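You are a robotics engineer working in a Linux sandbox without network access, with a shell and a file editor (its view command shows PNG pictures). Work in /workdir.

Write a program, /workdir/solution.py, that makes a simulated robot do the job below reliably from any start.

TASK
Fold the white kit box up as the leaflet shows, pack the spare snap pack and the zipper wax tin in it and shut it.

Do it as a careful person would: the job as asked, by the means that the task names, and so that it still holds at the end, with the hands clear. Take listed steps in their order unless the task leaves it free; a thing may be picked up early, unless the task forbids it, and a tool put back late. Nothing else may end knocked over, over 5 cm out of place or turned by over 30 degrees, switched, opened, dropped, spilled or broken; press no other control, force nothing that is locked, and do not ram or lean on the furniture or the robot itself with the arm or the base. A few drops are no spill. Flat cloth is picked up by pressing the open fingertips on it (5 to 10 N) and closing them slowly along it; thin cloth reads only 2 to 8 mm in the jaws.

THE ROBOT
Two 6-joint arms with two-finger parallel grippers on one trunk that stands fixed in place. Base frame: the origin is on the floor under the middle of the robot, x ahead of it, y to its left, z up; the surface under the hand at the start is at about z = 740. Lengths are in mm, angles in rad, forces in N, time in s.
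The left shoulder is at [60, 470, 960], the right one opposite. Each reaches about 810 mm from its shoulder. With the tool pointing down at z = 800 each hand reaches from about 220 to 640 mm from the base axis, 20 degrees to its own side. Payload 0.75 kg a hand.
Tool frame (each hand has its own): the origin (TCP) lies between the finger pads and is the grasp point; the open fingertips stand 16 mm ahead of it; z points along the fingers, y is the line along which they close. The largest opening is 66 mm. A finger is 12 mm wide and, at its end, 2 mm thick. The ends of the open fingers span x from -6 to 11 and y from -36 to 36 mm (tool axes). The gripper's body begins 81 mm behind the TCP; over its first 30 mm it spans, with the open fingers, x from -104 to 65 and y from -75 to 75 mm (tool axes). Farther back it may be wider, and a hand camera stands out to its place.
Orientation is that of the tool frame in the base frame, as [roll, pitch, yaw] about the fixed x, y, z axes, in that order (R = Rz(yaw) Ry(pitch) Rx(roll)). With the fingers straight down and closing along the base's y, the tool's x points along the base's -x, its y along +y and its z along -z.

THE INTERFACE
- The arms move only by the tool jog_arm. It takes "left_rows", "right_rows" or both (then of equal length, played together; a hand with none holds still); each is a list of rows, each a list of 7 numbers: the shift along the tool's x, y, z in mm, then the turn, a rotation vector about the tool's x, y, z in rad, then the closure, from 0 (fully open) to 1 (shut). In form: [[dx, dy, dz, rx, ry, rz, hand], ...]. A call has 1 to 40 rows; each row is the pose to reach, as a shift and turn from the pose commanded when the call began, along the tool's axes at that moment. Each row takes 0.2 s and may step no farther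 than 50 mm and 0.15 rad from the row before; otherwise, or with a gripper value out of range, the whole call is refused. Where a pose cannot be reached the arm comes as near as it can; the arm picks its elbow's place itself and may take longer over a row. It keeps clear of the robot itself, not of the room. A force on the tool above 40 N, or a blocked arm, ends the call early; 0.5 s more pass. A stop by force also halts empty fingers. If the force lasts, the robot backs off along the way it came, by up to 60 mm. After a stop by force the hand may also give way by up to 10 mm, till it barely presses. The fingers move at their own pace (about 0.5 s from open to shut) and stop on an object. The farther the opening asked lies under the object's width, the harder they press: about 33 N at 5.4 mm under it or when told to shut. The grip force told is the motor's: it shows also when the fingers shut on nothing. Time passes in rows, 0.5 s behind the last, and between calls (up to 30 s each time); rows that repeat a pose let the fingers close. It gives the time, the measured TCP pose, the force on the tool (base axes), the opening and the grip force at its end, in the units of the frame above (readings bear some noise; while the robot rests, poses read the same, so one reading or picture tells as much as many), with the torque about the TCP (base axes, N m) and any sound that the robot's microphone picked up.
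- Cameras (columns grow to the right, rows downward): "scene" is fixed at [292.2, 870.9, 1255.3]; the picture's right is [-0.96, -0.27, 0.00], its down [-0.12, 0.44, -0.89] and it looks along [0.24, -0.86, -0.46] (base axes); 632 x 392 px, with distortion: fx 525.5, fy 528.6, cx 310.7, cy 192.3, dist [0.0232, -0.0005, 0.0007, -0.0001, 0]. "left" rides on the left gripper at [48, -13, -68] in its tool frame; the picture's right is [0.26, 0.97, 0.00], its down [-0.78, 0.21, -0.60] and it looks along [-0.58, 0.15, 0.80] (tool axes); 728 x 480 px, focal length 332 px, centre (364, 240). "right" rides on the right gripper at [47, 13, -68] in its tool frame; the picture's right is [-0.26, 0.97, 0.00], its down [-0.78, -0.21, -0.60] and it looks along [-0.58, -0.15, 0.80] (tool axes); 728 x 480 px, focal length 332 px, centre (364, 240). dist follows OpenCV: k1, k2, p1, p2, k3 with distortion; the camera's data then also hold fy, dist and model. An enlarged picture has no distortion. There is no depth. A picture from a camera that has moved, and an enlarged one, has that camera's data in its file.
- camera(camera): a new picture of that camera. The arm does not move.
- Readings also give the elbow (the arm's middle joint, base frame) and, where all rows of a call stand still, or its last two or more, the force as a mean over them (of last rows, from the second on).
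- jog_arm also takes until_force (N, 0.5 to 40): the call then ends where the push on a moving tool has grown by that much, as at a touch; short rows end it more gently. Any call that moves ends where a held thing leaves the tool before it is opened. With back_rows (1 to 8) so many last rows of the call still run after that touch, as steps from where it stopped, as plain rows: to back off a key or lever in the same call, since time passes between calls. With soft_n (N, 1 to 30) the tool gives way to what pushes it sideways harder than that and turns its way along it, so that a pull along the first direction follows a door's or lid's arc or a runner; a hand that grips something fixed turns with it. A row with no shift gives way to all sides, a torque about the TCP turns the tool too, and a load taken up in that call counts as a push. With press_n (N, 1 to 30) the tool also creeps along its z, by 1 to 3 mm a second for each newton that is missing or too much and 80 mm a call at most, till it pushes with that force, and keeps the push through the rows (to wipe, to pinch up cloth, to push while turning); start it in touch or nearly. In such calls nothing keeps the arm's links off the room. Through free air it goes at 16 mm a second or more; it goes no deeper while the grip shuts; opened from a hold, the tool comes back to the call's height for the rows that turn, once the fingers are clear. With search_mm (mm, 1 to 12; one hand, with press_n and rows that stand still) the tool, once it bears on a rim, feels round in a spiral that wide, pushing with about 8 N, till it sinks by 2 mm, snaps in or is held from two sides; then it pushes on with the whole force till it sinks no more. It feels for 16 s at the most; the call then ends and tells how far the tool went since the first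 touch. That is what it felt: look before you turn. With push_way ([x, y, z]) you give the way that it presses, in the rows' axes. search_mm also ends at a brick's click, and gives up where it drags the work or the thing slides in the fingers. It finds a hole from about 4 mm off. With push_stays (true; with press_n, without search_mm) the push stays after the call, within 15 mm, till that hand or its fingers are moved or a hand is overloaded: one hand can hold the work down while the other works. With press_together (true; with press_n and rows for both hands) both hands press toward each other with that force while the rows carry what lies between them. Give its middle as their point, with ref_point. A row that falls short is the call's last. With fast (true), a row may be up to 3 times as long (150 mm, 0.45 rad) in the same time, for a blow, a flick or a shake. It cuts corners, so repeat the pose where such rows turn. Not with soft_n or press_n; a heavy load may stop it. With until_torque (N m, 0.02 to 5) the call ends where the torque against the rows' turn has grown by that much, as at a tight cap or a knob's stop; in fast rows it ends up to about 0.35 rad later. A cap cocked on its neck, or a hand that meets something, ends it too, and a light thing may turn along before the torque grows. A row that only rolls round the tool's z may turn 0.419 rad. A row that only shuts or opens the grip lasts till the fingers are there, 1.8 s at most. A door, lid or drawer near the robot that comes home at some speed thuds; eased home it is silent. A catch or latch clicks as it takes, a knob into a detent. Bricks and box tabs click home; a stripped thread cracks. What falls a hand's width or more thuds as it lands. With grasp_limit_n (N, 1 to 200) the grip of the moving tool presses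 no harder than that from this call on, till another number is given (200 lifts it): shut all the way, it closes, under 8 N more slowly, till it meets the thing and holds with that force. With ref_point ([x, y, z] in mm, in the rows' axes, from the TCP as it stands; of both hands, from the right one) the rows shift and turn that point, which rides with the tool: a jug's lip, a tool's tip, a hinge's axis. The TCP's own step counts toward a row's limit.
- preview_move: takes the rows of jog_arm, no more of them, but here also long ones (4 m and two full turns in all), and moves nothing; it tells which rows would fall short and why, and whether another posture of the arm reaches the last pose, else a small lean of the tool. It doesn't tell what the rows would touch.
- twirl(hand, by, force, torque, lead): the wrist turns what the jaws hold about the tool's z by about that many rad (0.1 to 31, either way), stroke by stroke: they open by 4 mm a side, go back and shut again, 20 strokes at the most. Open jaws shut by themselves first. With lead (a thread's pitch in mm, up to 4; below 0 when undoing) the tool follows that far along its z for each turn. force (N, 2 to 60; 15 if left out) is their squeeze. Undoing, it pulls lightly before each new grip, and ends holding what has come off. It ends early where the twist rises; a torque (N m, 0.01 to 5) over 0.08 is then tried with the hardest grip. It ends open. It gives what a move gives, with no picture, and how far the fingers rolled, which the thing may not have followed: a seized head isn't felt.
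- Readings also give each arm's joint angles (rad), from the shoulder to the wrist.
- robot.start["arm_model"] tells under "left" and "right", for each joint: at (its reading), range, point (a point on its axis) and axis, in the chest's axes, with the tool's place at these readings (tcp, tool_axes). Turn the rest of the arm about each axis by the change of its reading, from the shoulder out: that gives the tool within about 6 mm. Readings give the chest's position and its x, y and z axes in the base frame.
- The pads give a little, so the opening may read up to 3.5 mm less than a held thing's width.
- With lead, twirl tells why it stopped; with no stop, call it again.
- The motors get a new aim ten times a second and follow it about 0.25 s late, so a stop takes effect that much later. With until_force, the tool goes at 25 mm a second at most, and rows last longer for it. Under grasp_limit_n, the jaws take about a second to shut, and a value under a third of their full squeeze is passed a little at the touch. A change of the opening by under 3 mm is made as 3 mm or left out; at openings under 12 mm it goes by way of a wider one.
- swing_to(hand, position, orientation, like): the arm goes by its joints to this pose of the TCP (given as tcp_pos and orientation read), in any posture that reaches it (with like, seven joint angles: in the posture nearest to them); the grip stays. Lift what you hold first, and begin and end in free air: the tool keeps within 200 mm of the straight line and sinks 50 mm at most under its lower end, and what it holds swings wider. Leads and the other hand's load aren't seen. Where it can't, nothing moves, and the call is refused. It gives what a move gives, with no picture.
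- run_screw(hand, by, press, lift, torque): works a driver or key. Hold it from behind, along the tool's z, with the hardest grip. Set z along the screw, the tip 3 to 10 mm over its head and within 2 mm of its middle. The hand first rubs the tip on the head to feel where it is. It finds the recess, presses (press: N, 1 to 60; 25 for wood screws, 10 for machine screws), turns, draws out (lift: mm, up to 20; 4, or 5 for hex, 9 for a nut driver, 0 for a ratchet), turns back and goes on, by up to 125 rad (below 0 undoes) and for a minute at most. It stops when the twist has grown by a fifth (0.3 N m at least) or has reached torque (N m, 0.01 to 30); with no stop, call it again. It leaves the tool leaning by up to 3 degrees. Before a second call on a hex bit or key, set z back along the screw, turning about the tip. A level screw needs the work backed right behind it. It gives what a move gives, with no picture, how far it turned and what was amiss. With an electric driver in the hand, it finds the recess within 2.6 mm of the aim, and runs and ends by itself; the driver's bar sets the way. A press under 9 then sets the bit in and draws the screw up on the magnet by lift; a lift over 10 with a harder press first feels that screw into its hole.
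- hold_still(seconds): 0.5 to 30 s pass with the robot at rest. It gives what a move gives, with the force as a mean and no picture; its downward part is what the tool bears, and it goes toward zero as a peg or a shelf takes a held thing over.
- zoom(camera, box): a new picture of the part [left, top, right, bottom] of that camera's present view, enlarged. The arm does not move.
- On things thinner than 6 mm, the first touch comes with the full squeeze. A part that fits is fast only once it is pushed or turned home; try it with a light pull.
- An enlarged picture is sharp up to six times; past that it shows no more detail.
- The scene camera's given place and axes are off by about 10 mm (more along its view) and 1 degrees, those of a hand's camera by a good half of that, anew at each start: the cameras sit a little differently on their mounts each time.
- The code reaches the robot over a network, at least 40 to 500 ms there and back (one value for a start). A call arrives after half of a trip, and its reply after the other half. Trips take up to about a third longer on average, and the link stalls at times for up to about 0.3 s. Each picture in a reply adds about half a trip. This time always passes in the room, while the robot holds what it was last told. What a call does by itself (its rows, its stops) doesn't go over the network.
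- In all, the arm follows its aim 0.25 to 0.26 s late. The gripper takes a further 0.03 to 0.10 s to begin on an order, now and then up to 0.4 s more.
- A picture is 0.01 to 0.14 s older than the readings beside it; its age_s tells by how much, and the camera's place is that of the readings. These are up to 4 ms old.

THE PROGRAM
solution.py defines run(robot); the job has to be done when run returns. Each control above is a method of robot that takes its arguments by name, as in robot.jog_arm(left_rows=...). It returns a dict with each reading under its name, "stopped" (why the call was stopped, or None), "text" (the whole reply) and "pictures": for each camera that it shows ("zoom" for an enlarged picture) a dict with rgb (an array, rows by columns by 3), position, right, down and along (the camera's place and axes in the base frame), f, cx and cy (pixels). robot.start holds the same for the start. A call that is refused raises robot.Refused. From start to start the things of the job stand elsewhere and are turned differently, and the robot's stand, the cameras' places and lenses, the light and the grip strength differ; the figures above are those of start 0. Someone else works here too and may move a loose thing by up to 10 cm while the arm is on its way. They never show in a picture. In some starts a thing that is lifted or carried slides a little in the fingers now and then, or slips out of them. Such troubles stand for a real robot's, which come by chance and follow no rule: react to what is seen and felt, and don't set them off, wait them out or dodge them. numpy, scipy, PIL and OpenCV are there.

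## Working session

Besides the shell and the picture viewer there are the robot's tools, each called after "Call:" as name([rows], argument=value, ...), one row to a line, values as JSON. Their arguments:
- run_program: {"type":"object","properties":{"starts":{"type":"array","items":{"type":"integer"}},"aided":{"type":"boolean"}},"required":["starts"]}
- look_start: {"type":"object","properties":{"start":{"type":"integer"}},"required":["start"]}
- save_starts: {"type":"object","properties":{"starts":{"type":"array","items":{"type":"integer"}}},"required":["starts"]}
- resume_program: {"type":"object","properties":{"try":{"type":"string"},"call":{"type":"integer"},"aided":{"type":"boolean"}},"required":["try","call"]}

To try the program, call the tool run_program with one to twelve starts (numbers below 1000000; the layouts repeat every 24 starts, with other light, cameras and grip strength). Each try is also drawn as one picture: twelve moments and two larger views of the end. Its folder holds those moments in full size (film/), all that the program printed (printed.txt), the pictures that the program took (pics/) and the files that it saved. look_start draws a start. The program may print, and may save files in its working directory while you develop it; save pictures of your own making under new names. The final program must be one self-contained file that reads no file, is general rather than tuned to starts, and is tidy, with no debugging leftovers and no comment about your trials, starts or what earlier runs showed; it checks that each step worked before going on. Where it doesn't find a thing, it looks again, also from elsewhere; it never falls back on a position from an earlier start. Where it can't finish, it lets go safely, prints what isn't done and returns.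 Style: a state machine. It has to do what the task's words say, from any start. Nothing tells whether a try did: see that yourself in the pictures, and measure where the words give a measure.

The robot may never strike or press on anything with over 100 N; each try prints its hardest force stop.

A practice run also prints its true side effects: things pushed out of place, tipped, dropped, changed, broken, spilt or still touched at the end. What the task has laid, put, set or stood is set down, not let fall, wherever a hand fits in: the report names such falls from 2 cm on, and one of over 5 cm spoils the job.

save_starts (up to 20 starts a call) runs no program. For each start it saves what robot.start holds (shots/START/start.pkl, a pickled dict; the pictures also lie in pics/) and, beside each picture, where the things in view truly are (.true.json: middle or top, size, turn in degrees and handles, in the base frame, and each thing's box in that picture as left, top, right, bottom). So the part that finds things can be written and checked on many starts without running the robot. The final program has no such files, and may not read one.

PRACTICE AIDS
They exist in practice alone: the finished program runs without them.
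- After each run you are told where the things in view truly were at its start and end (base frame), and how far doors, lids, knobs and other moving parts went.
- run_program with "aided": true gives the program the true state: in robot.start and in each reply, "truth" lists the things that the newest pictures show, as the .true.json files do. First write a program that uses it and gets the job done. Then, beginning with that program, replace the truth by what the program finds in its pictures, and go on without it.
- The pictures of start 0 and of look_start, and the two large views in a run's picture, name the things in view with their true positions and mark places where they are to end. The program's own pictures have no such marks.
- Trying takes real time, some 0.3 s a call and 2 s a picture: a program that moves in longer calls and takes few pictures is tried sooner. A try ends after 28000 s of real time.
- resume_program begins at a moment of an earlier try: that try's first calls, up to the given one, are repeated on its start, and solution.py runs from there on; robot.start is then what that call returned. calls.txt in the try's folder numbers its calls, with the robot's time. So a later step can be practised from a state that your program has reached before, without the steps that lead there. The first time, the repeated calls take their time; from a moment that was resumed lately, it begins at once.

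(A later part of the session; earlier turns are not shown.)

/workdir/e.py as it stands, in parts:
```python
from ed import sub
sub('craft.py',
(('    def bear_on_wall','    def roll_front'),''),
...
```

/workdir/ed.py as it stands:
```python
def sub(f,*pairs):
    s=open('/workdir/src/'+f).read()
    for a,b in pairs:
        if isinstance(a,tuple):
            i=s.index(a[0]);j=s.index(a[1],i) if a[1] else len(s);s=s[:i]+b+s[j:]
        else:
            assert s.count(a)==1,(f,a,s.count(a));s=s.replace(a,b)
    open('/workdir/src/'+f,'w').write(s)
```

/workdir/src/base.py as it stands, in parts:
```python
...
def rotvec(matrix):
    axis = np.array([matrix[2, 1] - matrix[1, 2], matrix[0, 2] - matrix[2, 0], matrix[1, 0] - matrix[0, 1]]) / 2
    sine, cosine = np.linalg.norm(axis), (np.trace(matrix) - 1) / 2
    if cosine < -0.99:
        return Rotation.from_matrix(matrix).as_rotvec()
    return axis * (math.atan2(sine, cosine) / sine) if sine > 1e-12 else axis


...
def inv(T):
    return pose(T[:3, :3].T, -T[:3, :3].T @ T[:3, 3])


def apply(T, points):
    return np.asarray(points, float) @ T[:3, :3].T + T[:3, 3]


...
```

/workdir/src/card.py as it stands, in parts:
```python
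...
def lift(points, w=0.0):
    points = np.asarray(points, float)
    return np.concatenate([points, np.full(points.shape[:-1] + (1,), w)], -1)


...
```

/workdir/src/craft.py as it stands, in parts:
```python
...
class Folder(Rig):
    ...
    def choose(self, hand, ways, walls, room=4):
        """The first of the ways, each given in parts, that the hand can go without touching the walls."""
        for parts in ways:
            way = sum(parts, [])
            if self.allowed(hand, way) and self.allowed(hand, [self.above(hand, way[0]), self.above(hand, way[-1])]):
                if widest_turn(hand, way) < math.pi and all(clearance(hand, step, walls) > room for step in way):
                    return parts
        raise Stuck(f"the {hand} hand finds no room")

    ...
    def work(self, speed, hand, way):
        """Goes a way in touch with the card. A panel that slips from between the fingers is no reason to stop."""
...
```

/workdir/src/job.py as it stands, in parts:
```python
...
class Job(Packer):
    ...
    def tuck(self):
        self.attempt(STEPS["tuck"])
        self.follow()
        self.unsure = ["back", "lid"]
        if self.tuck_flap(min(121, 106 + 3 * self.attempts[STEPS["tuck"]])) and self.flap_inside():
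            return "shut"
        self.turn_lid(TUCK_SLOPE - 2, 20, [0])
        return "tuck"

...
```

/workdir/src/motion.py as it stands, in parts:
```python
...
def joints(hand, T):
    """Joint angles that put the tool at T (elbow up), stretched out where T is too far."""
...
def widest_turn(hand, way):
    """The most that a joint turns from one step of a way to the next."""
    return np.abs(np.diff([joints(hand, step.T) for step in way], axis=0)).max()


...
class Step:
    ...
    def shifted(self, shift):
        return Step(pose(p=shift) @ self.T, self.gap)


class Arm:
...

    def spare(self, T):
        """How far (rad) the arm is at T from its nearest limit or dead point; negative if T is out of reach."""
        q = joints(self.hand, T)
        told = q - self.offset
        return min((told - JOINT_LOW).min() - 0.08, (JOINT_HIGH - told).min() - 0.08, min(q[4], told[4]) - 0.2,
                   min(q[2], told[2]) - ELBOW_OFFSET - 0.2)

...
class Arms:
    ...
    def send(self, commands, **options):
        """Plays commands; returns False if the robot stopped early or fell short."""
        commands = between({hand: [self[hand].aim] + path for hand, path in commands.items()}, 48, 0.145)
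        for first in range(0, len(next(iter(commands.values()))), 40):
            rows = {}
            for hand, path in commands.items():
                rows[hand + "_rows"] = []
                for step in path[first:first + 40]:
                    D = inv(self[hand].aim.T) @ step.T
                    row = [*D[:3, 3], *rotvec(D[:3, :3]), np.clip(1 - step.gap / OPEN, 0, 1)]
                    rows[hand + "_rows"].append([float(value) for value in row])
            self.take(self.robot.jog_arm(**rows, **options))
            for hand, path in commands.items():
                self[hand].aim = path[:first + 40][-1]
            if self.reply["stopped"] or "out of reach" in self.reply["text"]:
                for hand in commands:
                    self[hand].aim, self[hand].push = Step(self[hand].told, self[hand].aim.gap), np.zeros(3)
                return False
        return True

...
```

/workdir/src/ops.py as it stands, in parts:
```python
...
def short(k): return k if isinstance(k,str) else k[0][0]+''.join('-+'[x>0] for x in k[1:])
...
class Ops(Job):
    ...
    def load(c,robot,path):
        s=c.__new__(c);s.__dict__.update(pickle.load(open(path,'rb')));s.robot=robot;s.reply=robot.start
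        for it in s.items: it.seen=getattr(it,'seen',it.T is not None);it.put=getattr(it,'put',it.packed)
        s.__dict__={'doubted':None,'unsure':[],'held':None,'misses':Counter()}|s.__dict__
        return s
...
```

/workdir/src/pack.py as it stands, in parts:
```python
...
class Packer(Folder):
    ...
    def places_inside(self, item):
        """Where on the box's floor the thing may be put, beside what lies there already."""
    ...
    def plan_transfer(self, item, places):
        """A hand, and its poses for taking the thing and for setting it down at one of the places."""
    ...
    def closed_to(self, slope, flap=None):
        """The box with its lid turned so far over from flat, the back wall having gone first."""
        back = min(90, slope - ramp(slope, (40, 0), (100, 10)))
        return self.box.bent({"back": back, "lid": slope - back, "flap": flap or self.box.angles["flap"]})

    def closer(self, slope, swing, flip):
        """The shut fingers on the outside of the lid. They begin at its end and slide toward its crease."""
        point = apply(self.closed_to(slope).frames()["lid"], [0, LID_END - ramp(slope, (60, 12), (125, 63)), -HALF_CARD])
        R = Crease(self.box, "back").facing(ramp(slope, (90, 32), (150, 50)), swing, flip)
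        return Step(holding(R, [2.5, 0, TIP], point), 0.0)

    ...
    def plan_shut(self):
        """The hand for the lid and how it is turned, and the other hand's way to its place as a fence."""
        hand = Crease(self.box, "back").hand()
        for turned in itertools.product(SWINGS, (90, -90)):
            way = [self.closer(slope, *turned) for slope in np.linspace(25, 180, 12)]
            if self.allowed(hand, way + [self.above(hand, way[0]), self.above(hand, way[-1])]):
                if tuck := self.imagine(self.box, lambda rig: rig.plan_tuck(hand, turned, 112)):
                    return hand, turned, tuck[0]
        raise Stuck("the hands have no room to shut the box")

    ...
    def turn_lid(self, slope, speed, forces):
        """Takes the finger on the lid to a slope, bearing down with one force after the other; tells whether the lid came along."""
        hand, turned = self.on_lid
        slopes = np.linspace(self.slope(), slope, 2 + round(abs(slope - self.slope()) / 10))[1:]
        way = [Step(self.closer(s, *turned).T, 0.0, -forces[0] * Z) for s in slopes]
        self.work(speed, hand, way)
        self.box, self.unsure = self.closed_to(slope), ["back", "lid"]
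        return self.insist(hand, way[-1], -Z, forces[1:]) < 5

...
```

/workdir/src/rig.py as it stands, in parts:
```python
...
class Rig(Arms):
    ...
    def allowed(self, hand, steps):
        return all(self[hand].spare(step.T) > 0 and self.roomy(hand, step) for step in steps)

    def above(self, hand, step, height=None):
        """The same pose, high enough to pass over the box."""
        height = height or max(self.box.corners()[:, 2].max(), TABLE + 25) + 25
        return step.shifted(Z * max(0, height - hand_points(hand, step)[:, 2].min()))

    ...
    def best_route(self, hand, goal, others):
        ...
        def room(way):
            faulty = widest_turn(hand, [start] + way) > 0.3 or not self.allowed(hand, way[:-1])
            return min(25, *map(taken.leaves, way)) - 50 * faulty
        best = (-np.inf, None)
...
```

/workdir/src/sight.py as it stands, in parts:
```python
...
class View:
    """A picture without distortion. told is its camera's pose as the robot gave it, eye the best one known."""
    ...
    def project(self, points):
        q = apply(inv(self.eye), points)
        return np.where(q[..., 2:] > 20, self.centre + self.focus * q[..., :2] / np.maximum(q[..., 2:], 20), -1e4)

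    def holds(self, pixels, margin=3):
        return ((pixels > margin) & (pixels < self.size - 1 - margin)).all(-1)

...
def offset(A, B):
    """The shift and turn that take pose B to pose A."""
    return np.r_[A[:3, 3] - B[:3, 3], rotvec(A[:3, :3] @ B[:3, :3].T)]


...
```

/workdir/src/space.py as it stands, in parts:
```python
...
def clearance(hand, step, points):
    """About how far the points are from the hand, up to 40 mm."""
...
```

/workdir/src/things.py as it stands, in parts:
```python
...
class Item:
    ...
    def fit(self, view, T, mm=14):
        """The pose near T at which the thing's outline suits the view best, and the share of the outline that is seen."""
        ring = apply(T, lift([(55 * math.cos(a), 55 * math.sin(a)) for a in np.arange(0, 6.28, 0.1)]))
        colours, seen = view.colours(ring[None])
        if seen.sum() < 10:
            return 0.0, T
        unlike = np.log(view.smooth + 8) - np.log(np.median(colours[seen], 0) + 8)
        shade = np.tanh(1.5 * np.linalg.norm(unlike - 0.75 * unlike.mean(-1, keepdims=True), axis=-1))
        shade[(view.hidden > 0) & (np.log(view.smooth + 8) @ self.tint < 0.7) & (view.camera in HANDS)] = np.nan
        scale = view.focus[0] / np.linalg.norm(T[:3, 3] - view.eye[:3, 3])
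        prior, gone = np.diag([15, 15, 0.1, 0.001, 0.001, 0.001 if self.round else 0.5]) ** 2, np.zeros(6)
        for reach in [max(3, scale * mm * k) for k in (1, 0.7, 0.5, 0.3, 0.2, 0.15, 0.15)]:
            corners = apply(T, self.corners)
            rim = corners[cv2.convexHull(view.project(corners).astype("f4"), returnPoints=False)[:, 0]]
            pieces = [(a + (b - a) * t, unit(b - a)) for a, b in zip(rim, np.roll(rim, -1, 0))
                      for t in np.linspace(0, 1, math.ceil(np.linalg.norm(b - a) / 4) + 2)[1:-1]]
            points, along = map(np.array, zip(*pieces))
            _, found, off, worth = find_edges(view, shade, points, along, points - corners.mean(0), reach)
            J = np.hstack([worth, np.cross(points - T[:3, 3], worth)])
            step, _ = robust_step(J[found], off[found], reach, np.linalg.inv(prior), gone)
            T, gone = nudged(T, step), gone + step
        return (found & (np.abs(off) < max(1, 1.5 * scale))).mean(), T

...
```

```bash
cd /workdir && awk '/lowering the lid 2/,/getting on with lowering the lid 6/' runs/075_start39/log.txt | grep -v "items\|^look.*fit 0.[0-3]" | cut -c1-250; echo; awk "/folding \('side', 1\) 1/,/folding \('ear', -1, 1\) 1/" runs/075_start31/log.txt | grep -v "items\|confirm" | cut -c1-200;  echo; awk "/folding \('side', 1\) 1/,/folding \('ear', -1, 1\) 1/" runs/075_start26/log.txt | grep -v "items\|confirm" | cut -c1-200; echo; awk '/inject slip spare/,/getting on with packing the snap pack and the tin 4/' runs/075_start29/log.txt | cut -c1-200
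```

```text
#-- lowering the lid 2 call 731
    confirm 172 0.35 [ 2.6 -0.6  0.9]
While lowering the lid: the box seems to have been moved.
#-- getting on with lowering the lid 2 call 735
look #744 t=1489 front=90 top=90 inner=89 back=39 flap=60 w-=99 w+=97 est:  fit 0.69 moved [-0.1  0.   0. ] tilt 0 true-est [2.  1.2 0.7]
#== state lower call 744
#-- lowering the lid 3 call 744
  ! 754 ['left hand out of reach, approached as far as the arm can: row 34 (row 34: joint 6 at its end (1 is at the shoulder); short by 6.0 mm and 0.035 rad)']
While lowering the lid: a finger was stopped.
#-- getting on with lowering the lid 3 call 754
  ~ 757 zipper wax tin [353.0, -73.0, 758.0] -> [358.0, -85.0, 752.0] tilt 180
  ! 757 ['left hand out of reach, approached as far as the arm can: row 1 (row 1: joint 6 at its end (1 is at the shoulder); short by 14.0 mm and 0.0 rad)']
  ! 759 ['left hand out of reach, approached as far as the arm can: row 1 (row 1: joint 6 at its end (1 is at the shoulder); short by 21.0 mm and 0.017 rad)']
While lowering the lid: an arm was stopped on its way.
#-- getting on with lowering the lid 4 call 759
  ! 762 ['left hand out of reach, approached as far as the arm can: row 1 (row 1: joint 6 at its end (1 is at the shoulder); short by 11.0 mm and 0.0 rad)']
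  ! 764 ['left hand out of reach, approached as far as the arm can: row 2 (row 2: joint 6 at its end (1 is at the shoulder); short by 32.0 mm and 0.052 rad)']
While lowering the lid: an arm was stopped on its way.
#-- getting on with lowering the lid 5 call 764
  ! 767 ['left hand out of reach, approached as far as the arm can: row 1 (row 1: joint 6 at its end (1 is at the shoulder); short by 11.0 mm and 0.0 rad)']
While lowering the lid: the box is not to be seen.
#-- getting on with lowering the lid 6 call 841

#-- folding ('side', 1) 1 call 114
#carry [308.  50.] -90
#c-> [309.  49.] -90
look #131 t=243 s-=89 e--=-29 e-+=-29 est:  fit 0.94 moved [-1.5 -0.3 -0.1] tilt 0 true-est [ 3.7  0.4 -0.1]
#carry [302.  20.] -90
#c-> [304.  19.] -90
look #148 t=269 s-=89 e--=-29 e-+=-29 est:  fit 0.94 moved [ 3.6 -0.4 -0.3] tilt 0 true-est [3.6 0.7 0.4]
#carry [308.  50.] -90
#c-> [309.  50.] -90
look #163 t=290 s-=89 e--=-29 e-+=-29 est:  fit 0.95 moved [ 0.9 -0.9 -0.3] tilt 0 true-est [3.3 1.1 0.2]
#carry [308.  20.] -90
#c-> [307.  22.] -90
look #180 t=314 s-=90 e--=-29 e-+=-29 est:  fit 0.96 moved [ 2.4 -0.6 -0.3] tilt 0 true-est [2.8 1.1 0.6]
#carry [308.  50.] -90
#c-> [308.  50.] -90
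look #196 t=337 s-=89 e--=-29 e-+=-29 est:  fit 0.96 moved [ 0.8 -0.4 -0.3] tilt 0 true-est [ 2.8  0.7 -0.1]
  holder left [-19. -12.] pitch 58
    probe s-=89 e--=-29 e-+=-29 s+=142 e+-=-15 e++=-15 tilt 0 true-est [18.8 17.7 11.9] gap 65.9 F [ -4.7 -11.7   8. ] err [ 0.3 -0.6  2.6]
look #222 t=394 s-=89 e--=-29 e-+=-29 s+=83 est: s+=83 e+-=0 e++=-0 fit 0.92 moved [12.6 15.6 11.9] tilt 0 true-est [ 3.2  0.1 -0. ]
#== state sides call 222
#-- folding ('side', 1) 2 call 222
  holder left [-19.  35.] pitch 66
    probe s-=89 e--=-29 e-+=-29 s+=158 e+-=-68 e++=-68 tilt 0 true-est [ 3.2  4.1 -0. ] gap 65.9 F [ -4.2 -10.1   8.8] err [4.  0.7 2.4]
look #249 t=458 s-=89 e--=-29 e-+=-29 s+=94 e+-=-37 e++=-37 est: s+=93 e+-=-36 e++=-37 fit 0.93 moved [-0.5  3.9  0.2] tilt 0 true-est [ 3.7  0.2 -0.2]
#== state sides call 249
#== state ears call 249
#-- folding ('ear', -1, 1) 1 call 249

#-- folding ('side', 1) 1 call 122
#carry [301.  50.] -90
#c-> [300.  49.] -90
look #137 t=254 s-=89 e--=-30 e-+=-30 est:  fit 0.85 moved [-3.2 -0.5 -0.5] tilt 0 true-est [ 5.7 -1.2 -0.5]
#carry [307.  50.] -90
#c-> [306.  51.] -90
look #154 t=275 s-=89 e--=-30 e-+=-30 est:  fit 0.87 moved [ 1.1 -0.6 -0.3] tilt 0 true-est [ 4.5 -1.9 -0. ]
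  holder left [ 2. 35.] pitch 50
  ~ 169 white kit box [312.0, 51.0, 741.0] -> [334.0, 66.0, 741.0] tilt 0
    probe s-=89 e--=-30 e-+=-30 s+=139 e+-=-9 e++=-9 tilt 0 true-est [26.5 16.1  6. ] gap 66.1 F [-4.6 -9.8  6.6] err [1.2 0.8 5. ]
look #182 t=339 s-=89 e--=-30 e-+=-30 s+=81 est: s+=81 e+-=-0 e++=-0 fit 0.84 moved [15.6 14.3  6.5] tilt 0 true-est [ 5.  -2.1 -0.5]
#== state sides call 182
#-- folding ('side', 1) 2 call 182
  holder left [-19.  35.] pitch 66
    probe s-=89 e--=-30 e-+=-30 s+=160 e+-=-74 e++=-74 tilt 0 true-est [ 6.   2.9 -0.5] gap 66.1 F [ -5.6 -13.7  11. ] err [ 1.4 -0.   3.5]
look #205 t=399 s-=89 e--=-30 e-+=-30 s+=94 e+-=-41 e++=-41 est: s+=94 e+-=-40 e++=-41 fit 0.87 moved [ 1.2  4.  -0.4] tilt 0 true-est [ 5.8 -2.1 -0.1]
#== state sides call 205
#== state ears call 205
#-- folding ('ear', -1, 1) 1 call 205

#inject slip spare snap pack 7 18 [ 464.2 -161.   815.1]
  ~ 604 spare snap pack [459.0, -166.0, 821.0] -> [459.0, -165.0, 749.0] tilt 0
While packing the snap pack and the tin: the spare snap pack is not in the fingers.
#-- getting on with packing the snap pack and the tin 2 call 605
look #613 t=1042 front=90 top=89 inner=90 back=39 flap=58 w-=97 w+=97 est:  fit 0.72 moved [ 0.4  0.1 -0. ] tilt 0 true-est [-4.1 -2.6 -0.6]
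    items [-5. -3.] [-4. -3.]
#== state pack call 613
#-- taking the spare snap pack 2 call 613
    confirm 167 0.45 [-1.2 -0.3 -0.2]
    items None None
    aim False [0. 0. 0.]
While packing the snap pack and the tin: the spare snap pack is no longer there.
#-- getting on with packing the snap pack and the tin 3 call 619
look #627 t=1054 front=90 top=89 inner=90 back=39 flap=58 w-=97 w+=97 est:  fit 0.73 moved [-0.4  0.6 -0. ] tilt 0 true-est [-3.8 -3.2 -0.5]
    items [-4. -4.] [-4. -4.]
#== state pack call 627
#-- taking the spare snap pack 3 call 627
    confirm 168 0.45 [-0.8 -0.1 -0.1]
    items None None
    aim False [0. 0. 0.]
While packing the snap pack and the tin: the spare snap pack is no longer there.
#-- getting on with packing the snap pack and the tin 4 call 634
```

```bash
cd /workdir && sed -n 612,620p runs/075_start29/calls.txt; ls runs/075_start29/pics | tail -8; ls runs/075_start29/pics | wc -l; cat mont.py
```

```text
612 1041.9 s camera
613 1042.1 s camera
614 1043.7 s jog_arm
615 1045.5 s jog_arm
616 1045.6 s zoom
617 1047.5 s jog_arm
618 1047.6 s camera
619 1047.8 s camera
620 1049.4 s jog_arm
727_right.json
727_right.png
730_zoom.json
730_zoom.png
732_right.json
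732_right.png
733_scene.json
733_scene.png
482
import sys,glob
from PIL import Image,ImageDraw
# mont.py cols scale files...
cols=int(sys.argv[1]);sc=float(sys.argv[2]);f=[p for a in sys.argv[3:] for p in sorted(glob.glob(a))]
I=[Image.open(p).convert('RGB') for p in f];w=int(max(i.width for i in I)*sc);h=int(max(i.height for i in I)*sc)
W=Image.new('RGB',(w*cols,h*((len(I)+cols-1)//cols)))
for k,i in enumerate(I):
    i=i.resize((int(i.width*sc),int(i.height*sc)),Image.LANCZOS);ImageDraw.Draw(i).text((2,2),f[k].split('/')[-1],fill=(0,255,0));W.paste(i,((k%cols)*w,(k//cols)*h))
W.save('/workdir/pics/m.png');print(W.size,len(I))
```

```bash
cd /workdir && ls runs/075_start29/pics/*.png | tail -12 | xargs -n1 basename | tr '\n' ' '; python mont.py 2 0.8 $(ls runs/075_start29/pics/*.png | tail -8)
```

```text
710_left.png 711_right.png 714_zoom.png 718_right.png 719_scene.png 724_scene.png 725_zoom.png 726_left.png 727_right.png 730_zoom.png 732_right.png 733_scene.png (1164, 1536) 8
```

View /workdir/pics/m.png

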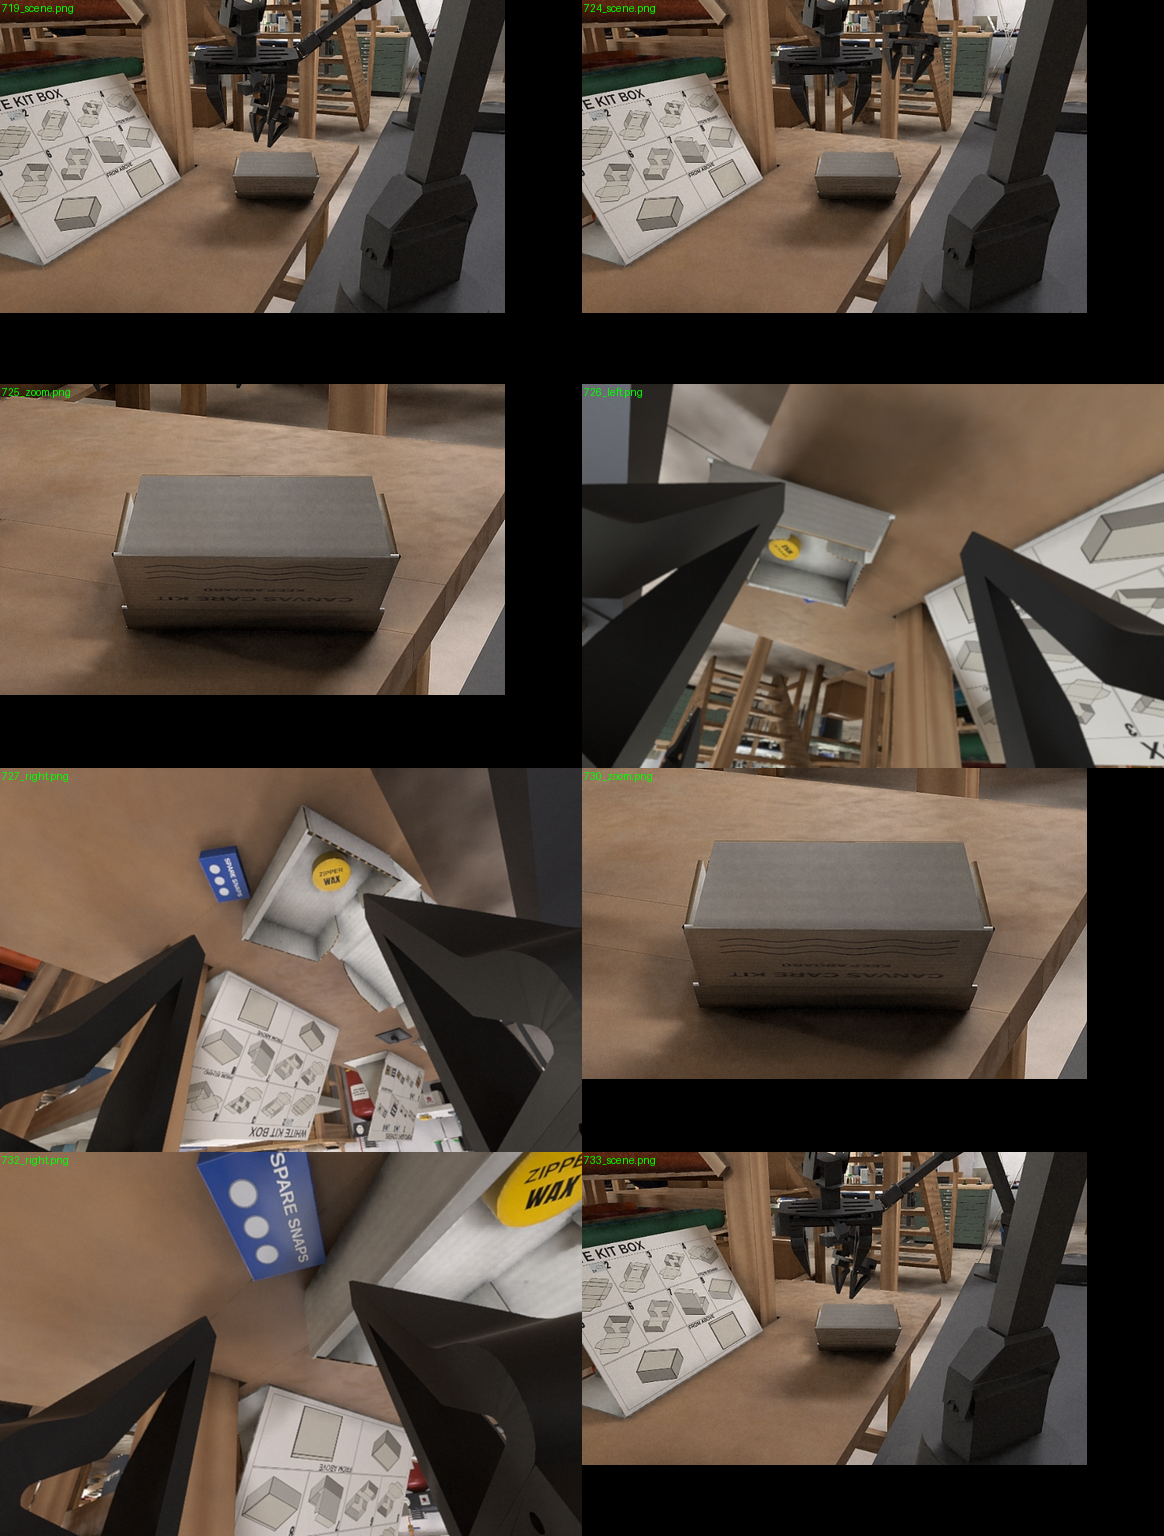

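```bash
cd /workdir && sed -n 75,148p src/sight.py
```

```text
    """
    pixels = view.project(points)
    tangent = view.project(points + 0.1 * along) - pixels
    normal = np.column_stack([tangent[:, 1], -tangent[:, 0]]) / (np.linalg.norm(tangent, axis=1)[:, None] + 1e-9)
    normal *= np.sign((normal * (view.project(points + 0.1 * outward) - pixels)).sum(1))[:, None]
    steps = np.arange(-reach - 2, reach + 2.1, 0.5)
    lines = (pixels[:, None] + normal[:, None] * steps[:, None]).transpose(2, 0, 1)[::-1]
    profile = map_coordinates(shade, lines, order=1, cval=np.nan)
    fall, steps = np.nan_to_num(profile[:, :-4] - profile[:, 4:]), steps[2:-2]
    rows = np.arange(len(points))
    best = np.argmax(fall * np.exp(-0.5 * (steps / (0.8 * reach)) ** 2), 1).clip(1, len(steps) - 2)
    for _ in range(2):
        best = (best - 1 + np.argmax([fall[rows, best + k] for k in (-1, 0, 1)], 0)).clip(1, len(steps) - 2)
    before, peak, after = (fall[rows, best + k] for k in (-1, 0, 1))
    off = steps[best] + 0.5 * (0.5 * (before - after) / np.minimum(before - 2 * peak + after, -1e-6)).clip(-1, 1)
    q = apply(inv(view.eye), points)
    depth = np.maximum(q[:, 2:], 20)
    worth = np.column_stack([normal, -(normal * q[:, :2]).sum(1) / depth[:, 0]]) * view.focus[0] / depth
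    seen = view.holds(pixels) & np.isfinite(profile[:, len(steps) // 2 + 2])
    return seen, seen & (peak > 0.11) & (before > 0) & (after > 0), off, worth @ view.eye[:3, :3].T


def robust_step(J, off, reach, prior, gone):
    """The step that best explains the offsets, given the prior information and the way gone so far."""
    step, noise = np.zeros(len(gone)), max(reach, 3) / 2
    for _ in range(8):
        weight = 1 / (1 + ((off - J @ step) / (0.4 * noise)) ** 2) ** 2 / noise ** 2
        information = J.T @ (J * weight[:, None])
        step = np.linalg.solve(information + prior, J.T @ (weight * off) - prior @ gone)
    return step, information


def edge_samples():
    """Points along all edges of the panels, as rows of panel index, u, v, direction and outward normal."""
    rows = []
    outlines = [(k, SIDES[name]) for k, name in enumerate(PANELS)]
    for k, (corners, lengths, along, normal) in outlines + [(0, sides_of(slot)) for slot in SLOTS]:
        for corner, length, t, n in zip(corners, lengths, along, normal):
            rows += [[k, *(corner + t * d), *t, *n] for d in np.arange(2, length - 1.9, 3.5)]
    return np.array(rows)


SAMPLES = edge_samples()
IN_SLOT = (SAMPLES[:, 0] == 0) & (np.abs(SAMPLES[:, 1:3]) < [66, 63]).all(1)
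CUT = ~np.any([within(name, SAMPLES[:, 1:3] + 0.5 * SAMPLES[:, 5:7]) for name in PANELS], 0)


def outline_of(box, eye):
    """Edge points of the box where the eye should see white card end: at the background, or at a brown cut edge."""
    frames = box.frames()
    owner = SAMPLES[:, 0].astype(int)
    T = np.array(list(frames.values()))[owner]
    middle, along, outward = (np.einsum("nij,nj->ni", T[:, :3, :2], SAMPLES[:, k:k + 2]) for k in (1, 3, 5))
    middle += T[:, :3, 3]
    sight = (eye - middle) / np.linalg.norm(eye - middle, axis=1)[:, None]
    front = T[:, :3, 2] * np.sign((sight * T[:, :3, 2]).sum(1))[:, None]
    near, far = middle + HALF_CARD * front, middle - HALF_CARD * front
    index, beyond = first_hit(frames, eye, np.vstack([near - outward, near + 0.6 * outward, near + 2 * outward, far - front]))
    (inside, next_to, outside, behind), beyond = index.reshape(4, -1), beyond.reshape(4, -1)
    brown = CUT & ((sight * outward).sum(1) > 0.45) & (beyond[1] > 0)
    first = (inside == owner) & (IN_SLOT & (box.angles["top"] < 45) | brown | (next_to < 0) & (outside < 0))
    second = brown & (behind >= 0) & (beyond[3] > 4)
    return (frames, np.r_[owner[first], owner[second]], np.vstack([near[first], far[second]]),
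            np.vstack([along[first], along[second]]), np.vstack([outward[first], front[second]]))


def edges_in(view, box, mm):
    """The box's outline in a view, matched to the edges within mm of it. Offsets count in thirds of that reach."""
    frames, owner, points, along, outward = outline_of(box, view.eye[:3, 3])
    reach = max(3, mm * view.focus[0] / np.linalg.norm(box.T[:3, 3] - view.eye[:3, 3]))
    seen, found, off, worth = find_edges(view, view.shade, points, along, outward, reach)
    return frames, owner[seen], points[seen], found[seen], off[seen] * 3 / reach, worth[seen] * 3 / reach
```

```bash
cd /workdir && cat > t48.py <<'E'
from plan import *
class R: start={}
b=Ops.load(R,'runs/075_start29/state_690.pkl');it=b.items[0]
j=json.load(open('runs/075_start29/pics/732_right.json'));print({k:v for k,v in j.items() if k not in('truth',)})
j['rgb']=cv2.imread('runs/075_start29/pics/732_right.png')[...,::-1].copy()
h,pick,put=b.plan_transfer(it,b.places_inside(it));q=joints(h,pick.shifted(70*Z).T)-b[h].offset
v=View(j,'right',q);v.eye=b.calibration.eye(v)
s,T=it.fit(v,it.T,10);print(s,offset(T,it.T))
im=v.rgb[...,::-1].copy()
for TT,c in((it.T,(0,0,255)),(T,(0,255,0))):
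    cv2.polylines(im,[cv2.convexHull(v.project(apply(TT,it.corners)).astype('i4'))],True,c,1)
ring = apply(T, lift([(55 * math.cos(a), 55 * math.sin(a)) for a in np.arange(0, 6.28, 0.1)]))
colours, seen = v.colours(ring[None]);print(np.median(colours[seen],0),seen.sum())
unlike = np.log(v.smooth + 8) - np.log(np.median(colours[seen], 0) + 8)
shade = np.tanh(1.5 * np.linalg.norm(unlike - 0.75 * unlike.mean(-1, keepdims=True), axis=-1))
t=np.log(v.smooth+8)@it.tint
cv2.imwrite('pics/m.png',cv2.resize(np.hstack([im,np.dstack([shade*255]*3),np.dstack([np.tanh(t).clip(0,1)*255]*3)]),None,fx=.6,fy=.6))
E
python t48.py
```

```text
{'position': [415.4, -221.4, 878.9], 'right': [-0.7023, 0.7057, 0.0945], 'down': [0.4661, 0.3554, 0.8102], 'along': [0.5382, 0.613, -0.5785], 'f': 331.6, 'cx': 364.0, 'cy': 240.0, 'age_s': 0.128}
0.47058823529411764 [-1.2 -0.1 -0.   0.  -0.  -0. ]
[87.1 74.6 67.9] 40[ WARN:0@0.786] global loadsave.cpp:1063 imwrite_ Unsupported depth image for selected encoder is fallbacked to CV_8U.
```

View /workdir/pics/m.png

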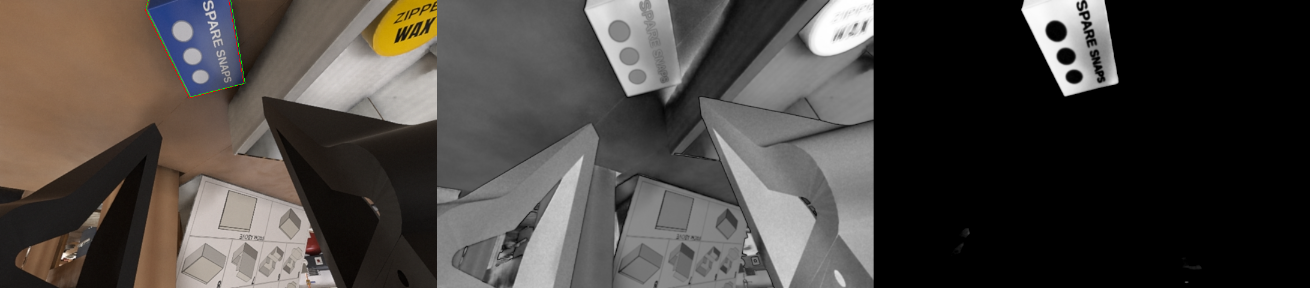

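```bash
cd /workdir && python - <<'E'
from ed import sub
sub('things.py',('''        return (found & (np.abs(off) < max(1, 1.5 * scale))).mean(), T''',
'''        return (found & (np.abs(off) < max(1, 1.5 * scale))).mean() / max(0.7, view.holds(view.project(points)).mean()), T'''))
sub('pack.py',('''            if self.allowed(hand, way + [self.above(hand, way[0]), self.above(hand, way[-1])]):
                if tuck :=''','''            if self.passable(hand, way):
                if tuck :='''),
('''        self.work(speed, hand, way)
        self.box, self.unsure = self.closed_to(slope), ["back", "lid"]
''','''        self.unsure = ["back", "lid"]
        self.work(speed, hand, way)
        self.box = self.closed_to(slope)
'''))
sub('rig.py',('''    def above(self, hand, step, height=None):''','''    def passable(self, hand, way):
        """Whether the hand can come down to the way, go along it without its wrist flipping round, and rise from its end."""
        return (self.allowed(hand, way) and widest_turn(hand, way) < math.pi
                and self.allowed(hand, [self.above(hand, way[0]), self.above(hand, way[-1])]))

    def above(self, hand, step, height=None):'''),
('''            faulty = widest_turn(hand, [start] + way) > 0.3 or not self.allowed(hand, way[:-1])
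            return min(25, *map(taken.leaves, way)) - 50 * faulty''',
'''            faults = 20 * (widest_turn(hand, [start] + way) > 0.3) + sum(not self.allowed(hand, [step]) for step in way[:-1])
            return min(25, *map(taken.leaves, way)) - 50 * (faults > 0) - faults'''))
sub('craft.py',('''            if self.allowed(hand, way) and self.allowed(hand, [self.above(hand, way[0]), self.above(hand, way[-1])]):
                if widest_turn(hand, way) < math.pi and all(clearance(hand, step, walls) > room for step in way):
                    return parts''','''            if self.passable(hand, way) and all(clearance(hand, step, walls) > room for step in way):
                return parts'''),
('''self.allowed(hand, way + [self.above(hand, way[0]), self.above(hand, way[-1])]):
                if clearance(hand, way[0]''','''self.passable(hand, way):
                if clearance(hand, way[0]'''))
sub('motion.py',('''            if self.reply["stopped"] or "out of reach" in self.reply["text"]:''',
'''            if self.reply["stopped"] or "out of reach" in self.reply["text"] and any(self[hand].astray() for hand in commands):'''),
('''    def spare(self, T):''','''    def astray(self):
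        """Whether the tool is farther from its command than the softness of the joints explains."""
        D = inv(self.aim.T) @ self.told
        return np.linalg.norm(D[:3, 3]) > 25 or np.linalg.norm(rotvec(D[:3, :3])) > 0.12

    def spare(self, T):'''),
('''        """Plays commands; returns False if the robot stopped early or fell short."""''','''        """Plays commands; returns False if the robot stopped early or ended short of them."""'''))
E
cat > t49.py <<'E'
from plan import *
class R: start={}
b=Ops.load(R,'runs/075_start39/state_744.pkl');h,turned,f=b.plan_shut();print(h,turned,b[h].offset*57)
for s in np.linspace(25,180,12): print(round(s),np.degrees(joints(h,b.closer(s,*turned).T)))
E
python t49.py; python t48.py 2>&1 | sed -n 2p; git -C /workdir status 2>/dev/null | head -1; diff <(sed -n '/def plan_shut/,/raise/p' keep/src_070/pack.py) <(sed -n '/def plan_shut/,/raise/p' src/pack.py)
```

```text
left (0, -90) [-2.4  0.7 -0.8  5.  -0.8  5.8]
25 [ -39.5   22.5  142.2 -143.    45.3   79.3]
39 [ -41.8   16.2  138.8 -138.9   37.2   70.9]
53 [ -44.3   13.5  133.3 -134.    30.4   62.3]
67 [ -47.    15.   125.9 -129.8   25.3   55.2]
81 [ -49.2   19.4  118.1 -127.5   21.9   50.8]
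95 [ -51.1   24.4  109.9 -120.2   17.9   42. ]
110 [-52.4  28.5 102.8 -98.5  13.8  19.6]
124 [-53.2  31.8  97.7 -72.9  12.8  -6.3]
138 [-53.9  34.8  91.7 -45.2  15.3 -34.3]
152 [-54.6  37.9  86.2 -30.5  19.3 -49.2]
166 [-54.7  40.3  84.7 -31.6  18.5 -48.2]
180 [-54.8  42.3  84.2 -33.9  17.3 -45.8]
{'position': [415.4, -221.4, 878.9], 'right': [-0.7023, 0.7057, 0.0945], 'down': [0.4661, 0.3554, 0.8102], 'along': [0.5382, 0.613, -0.5785], 'f': 331.6, 'cx': 364.0, 'cy': 240.0, 'age_s': 0.128}
6c6
<             if self.allowed(hand, way + [self.above(hand, way[0]), self.above(hand, way[-1])]):
---
>             if self.passable(hand, way):
```

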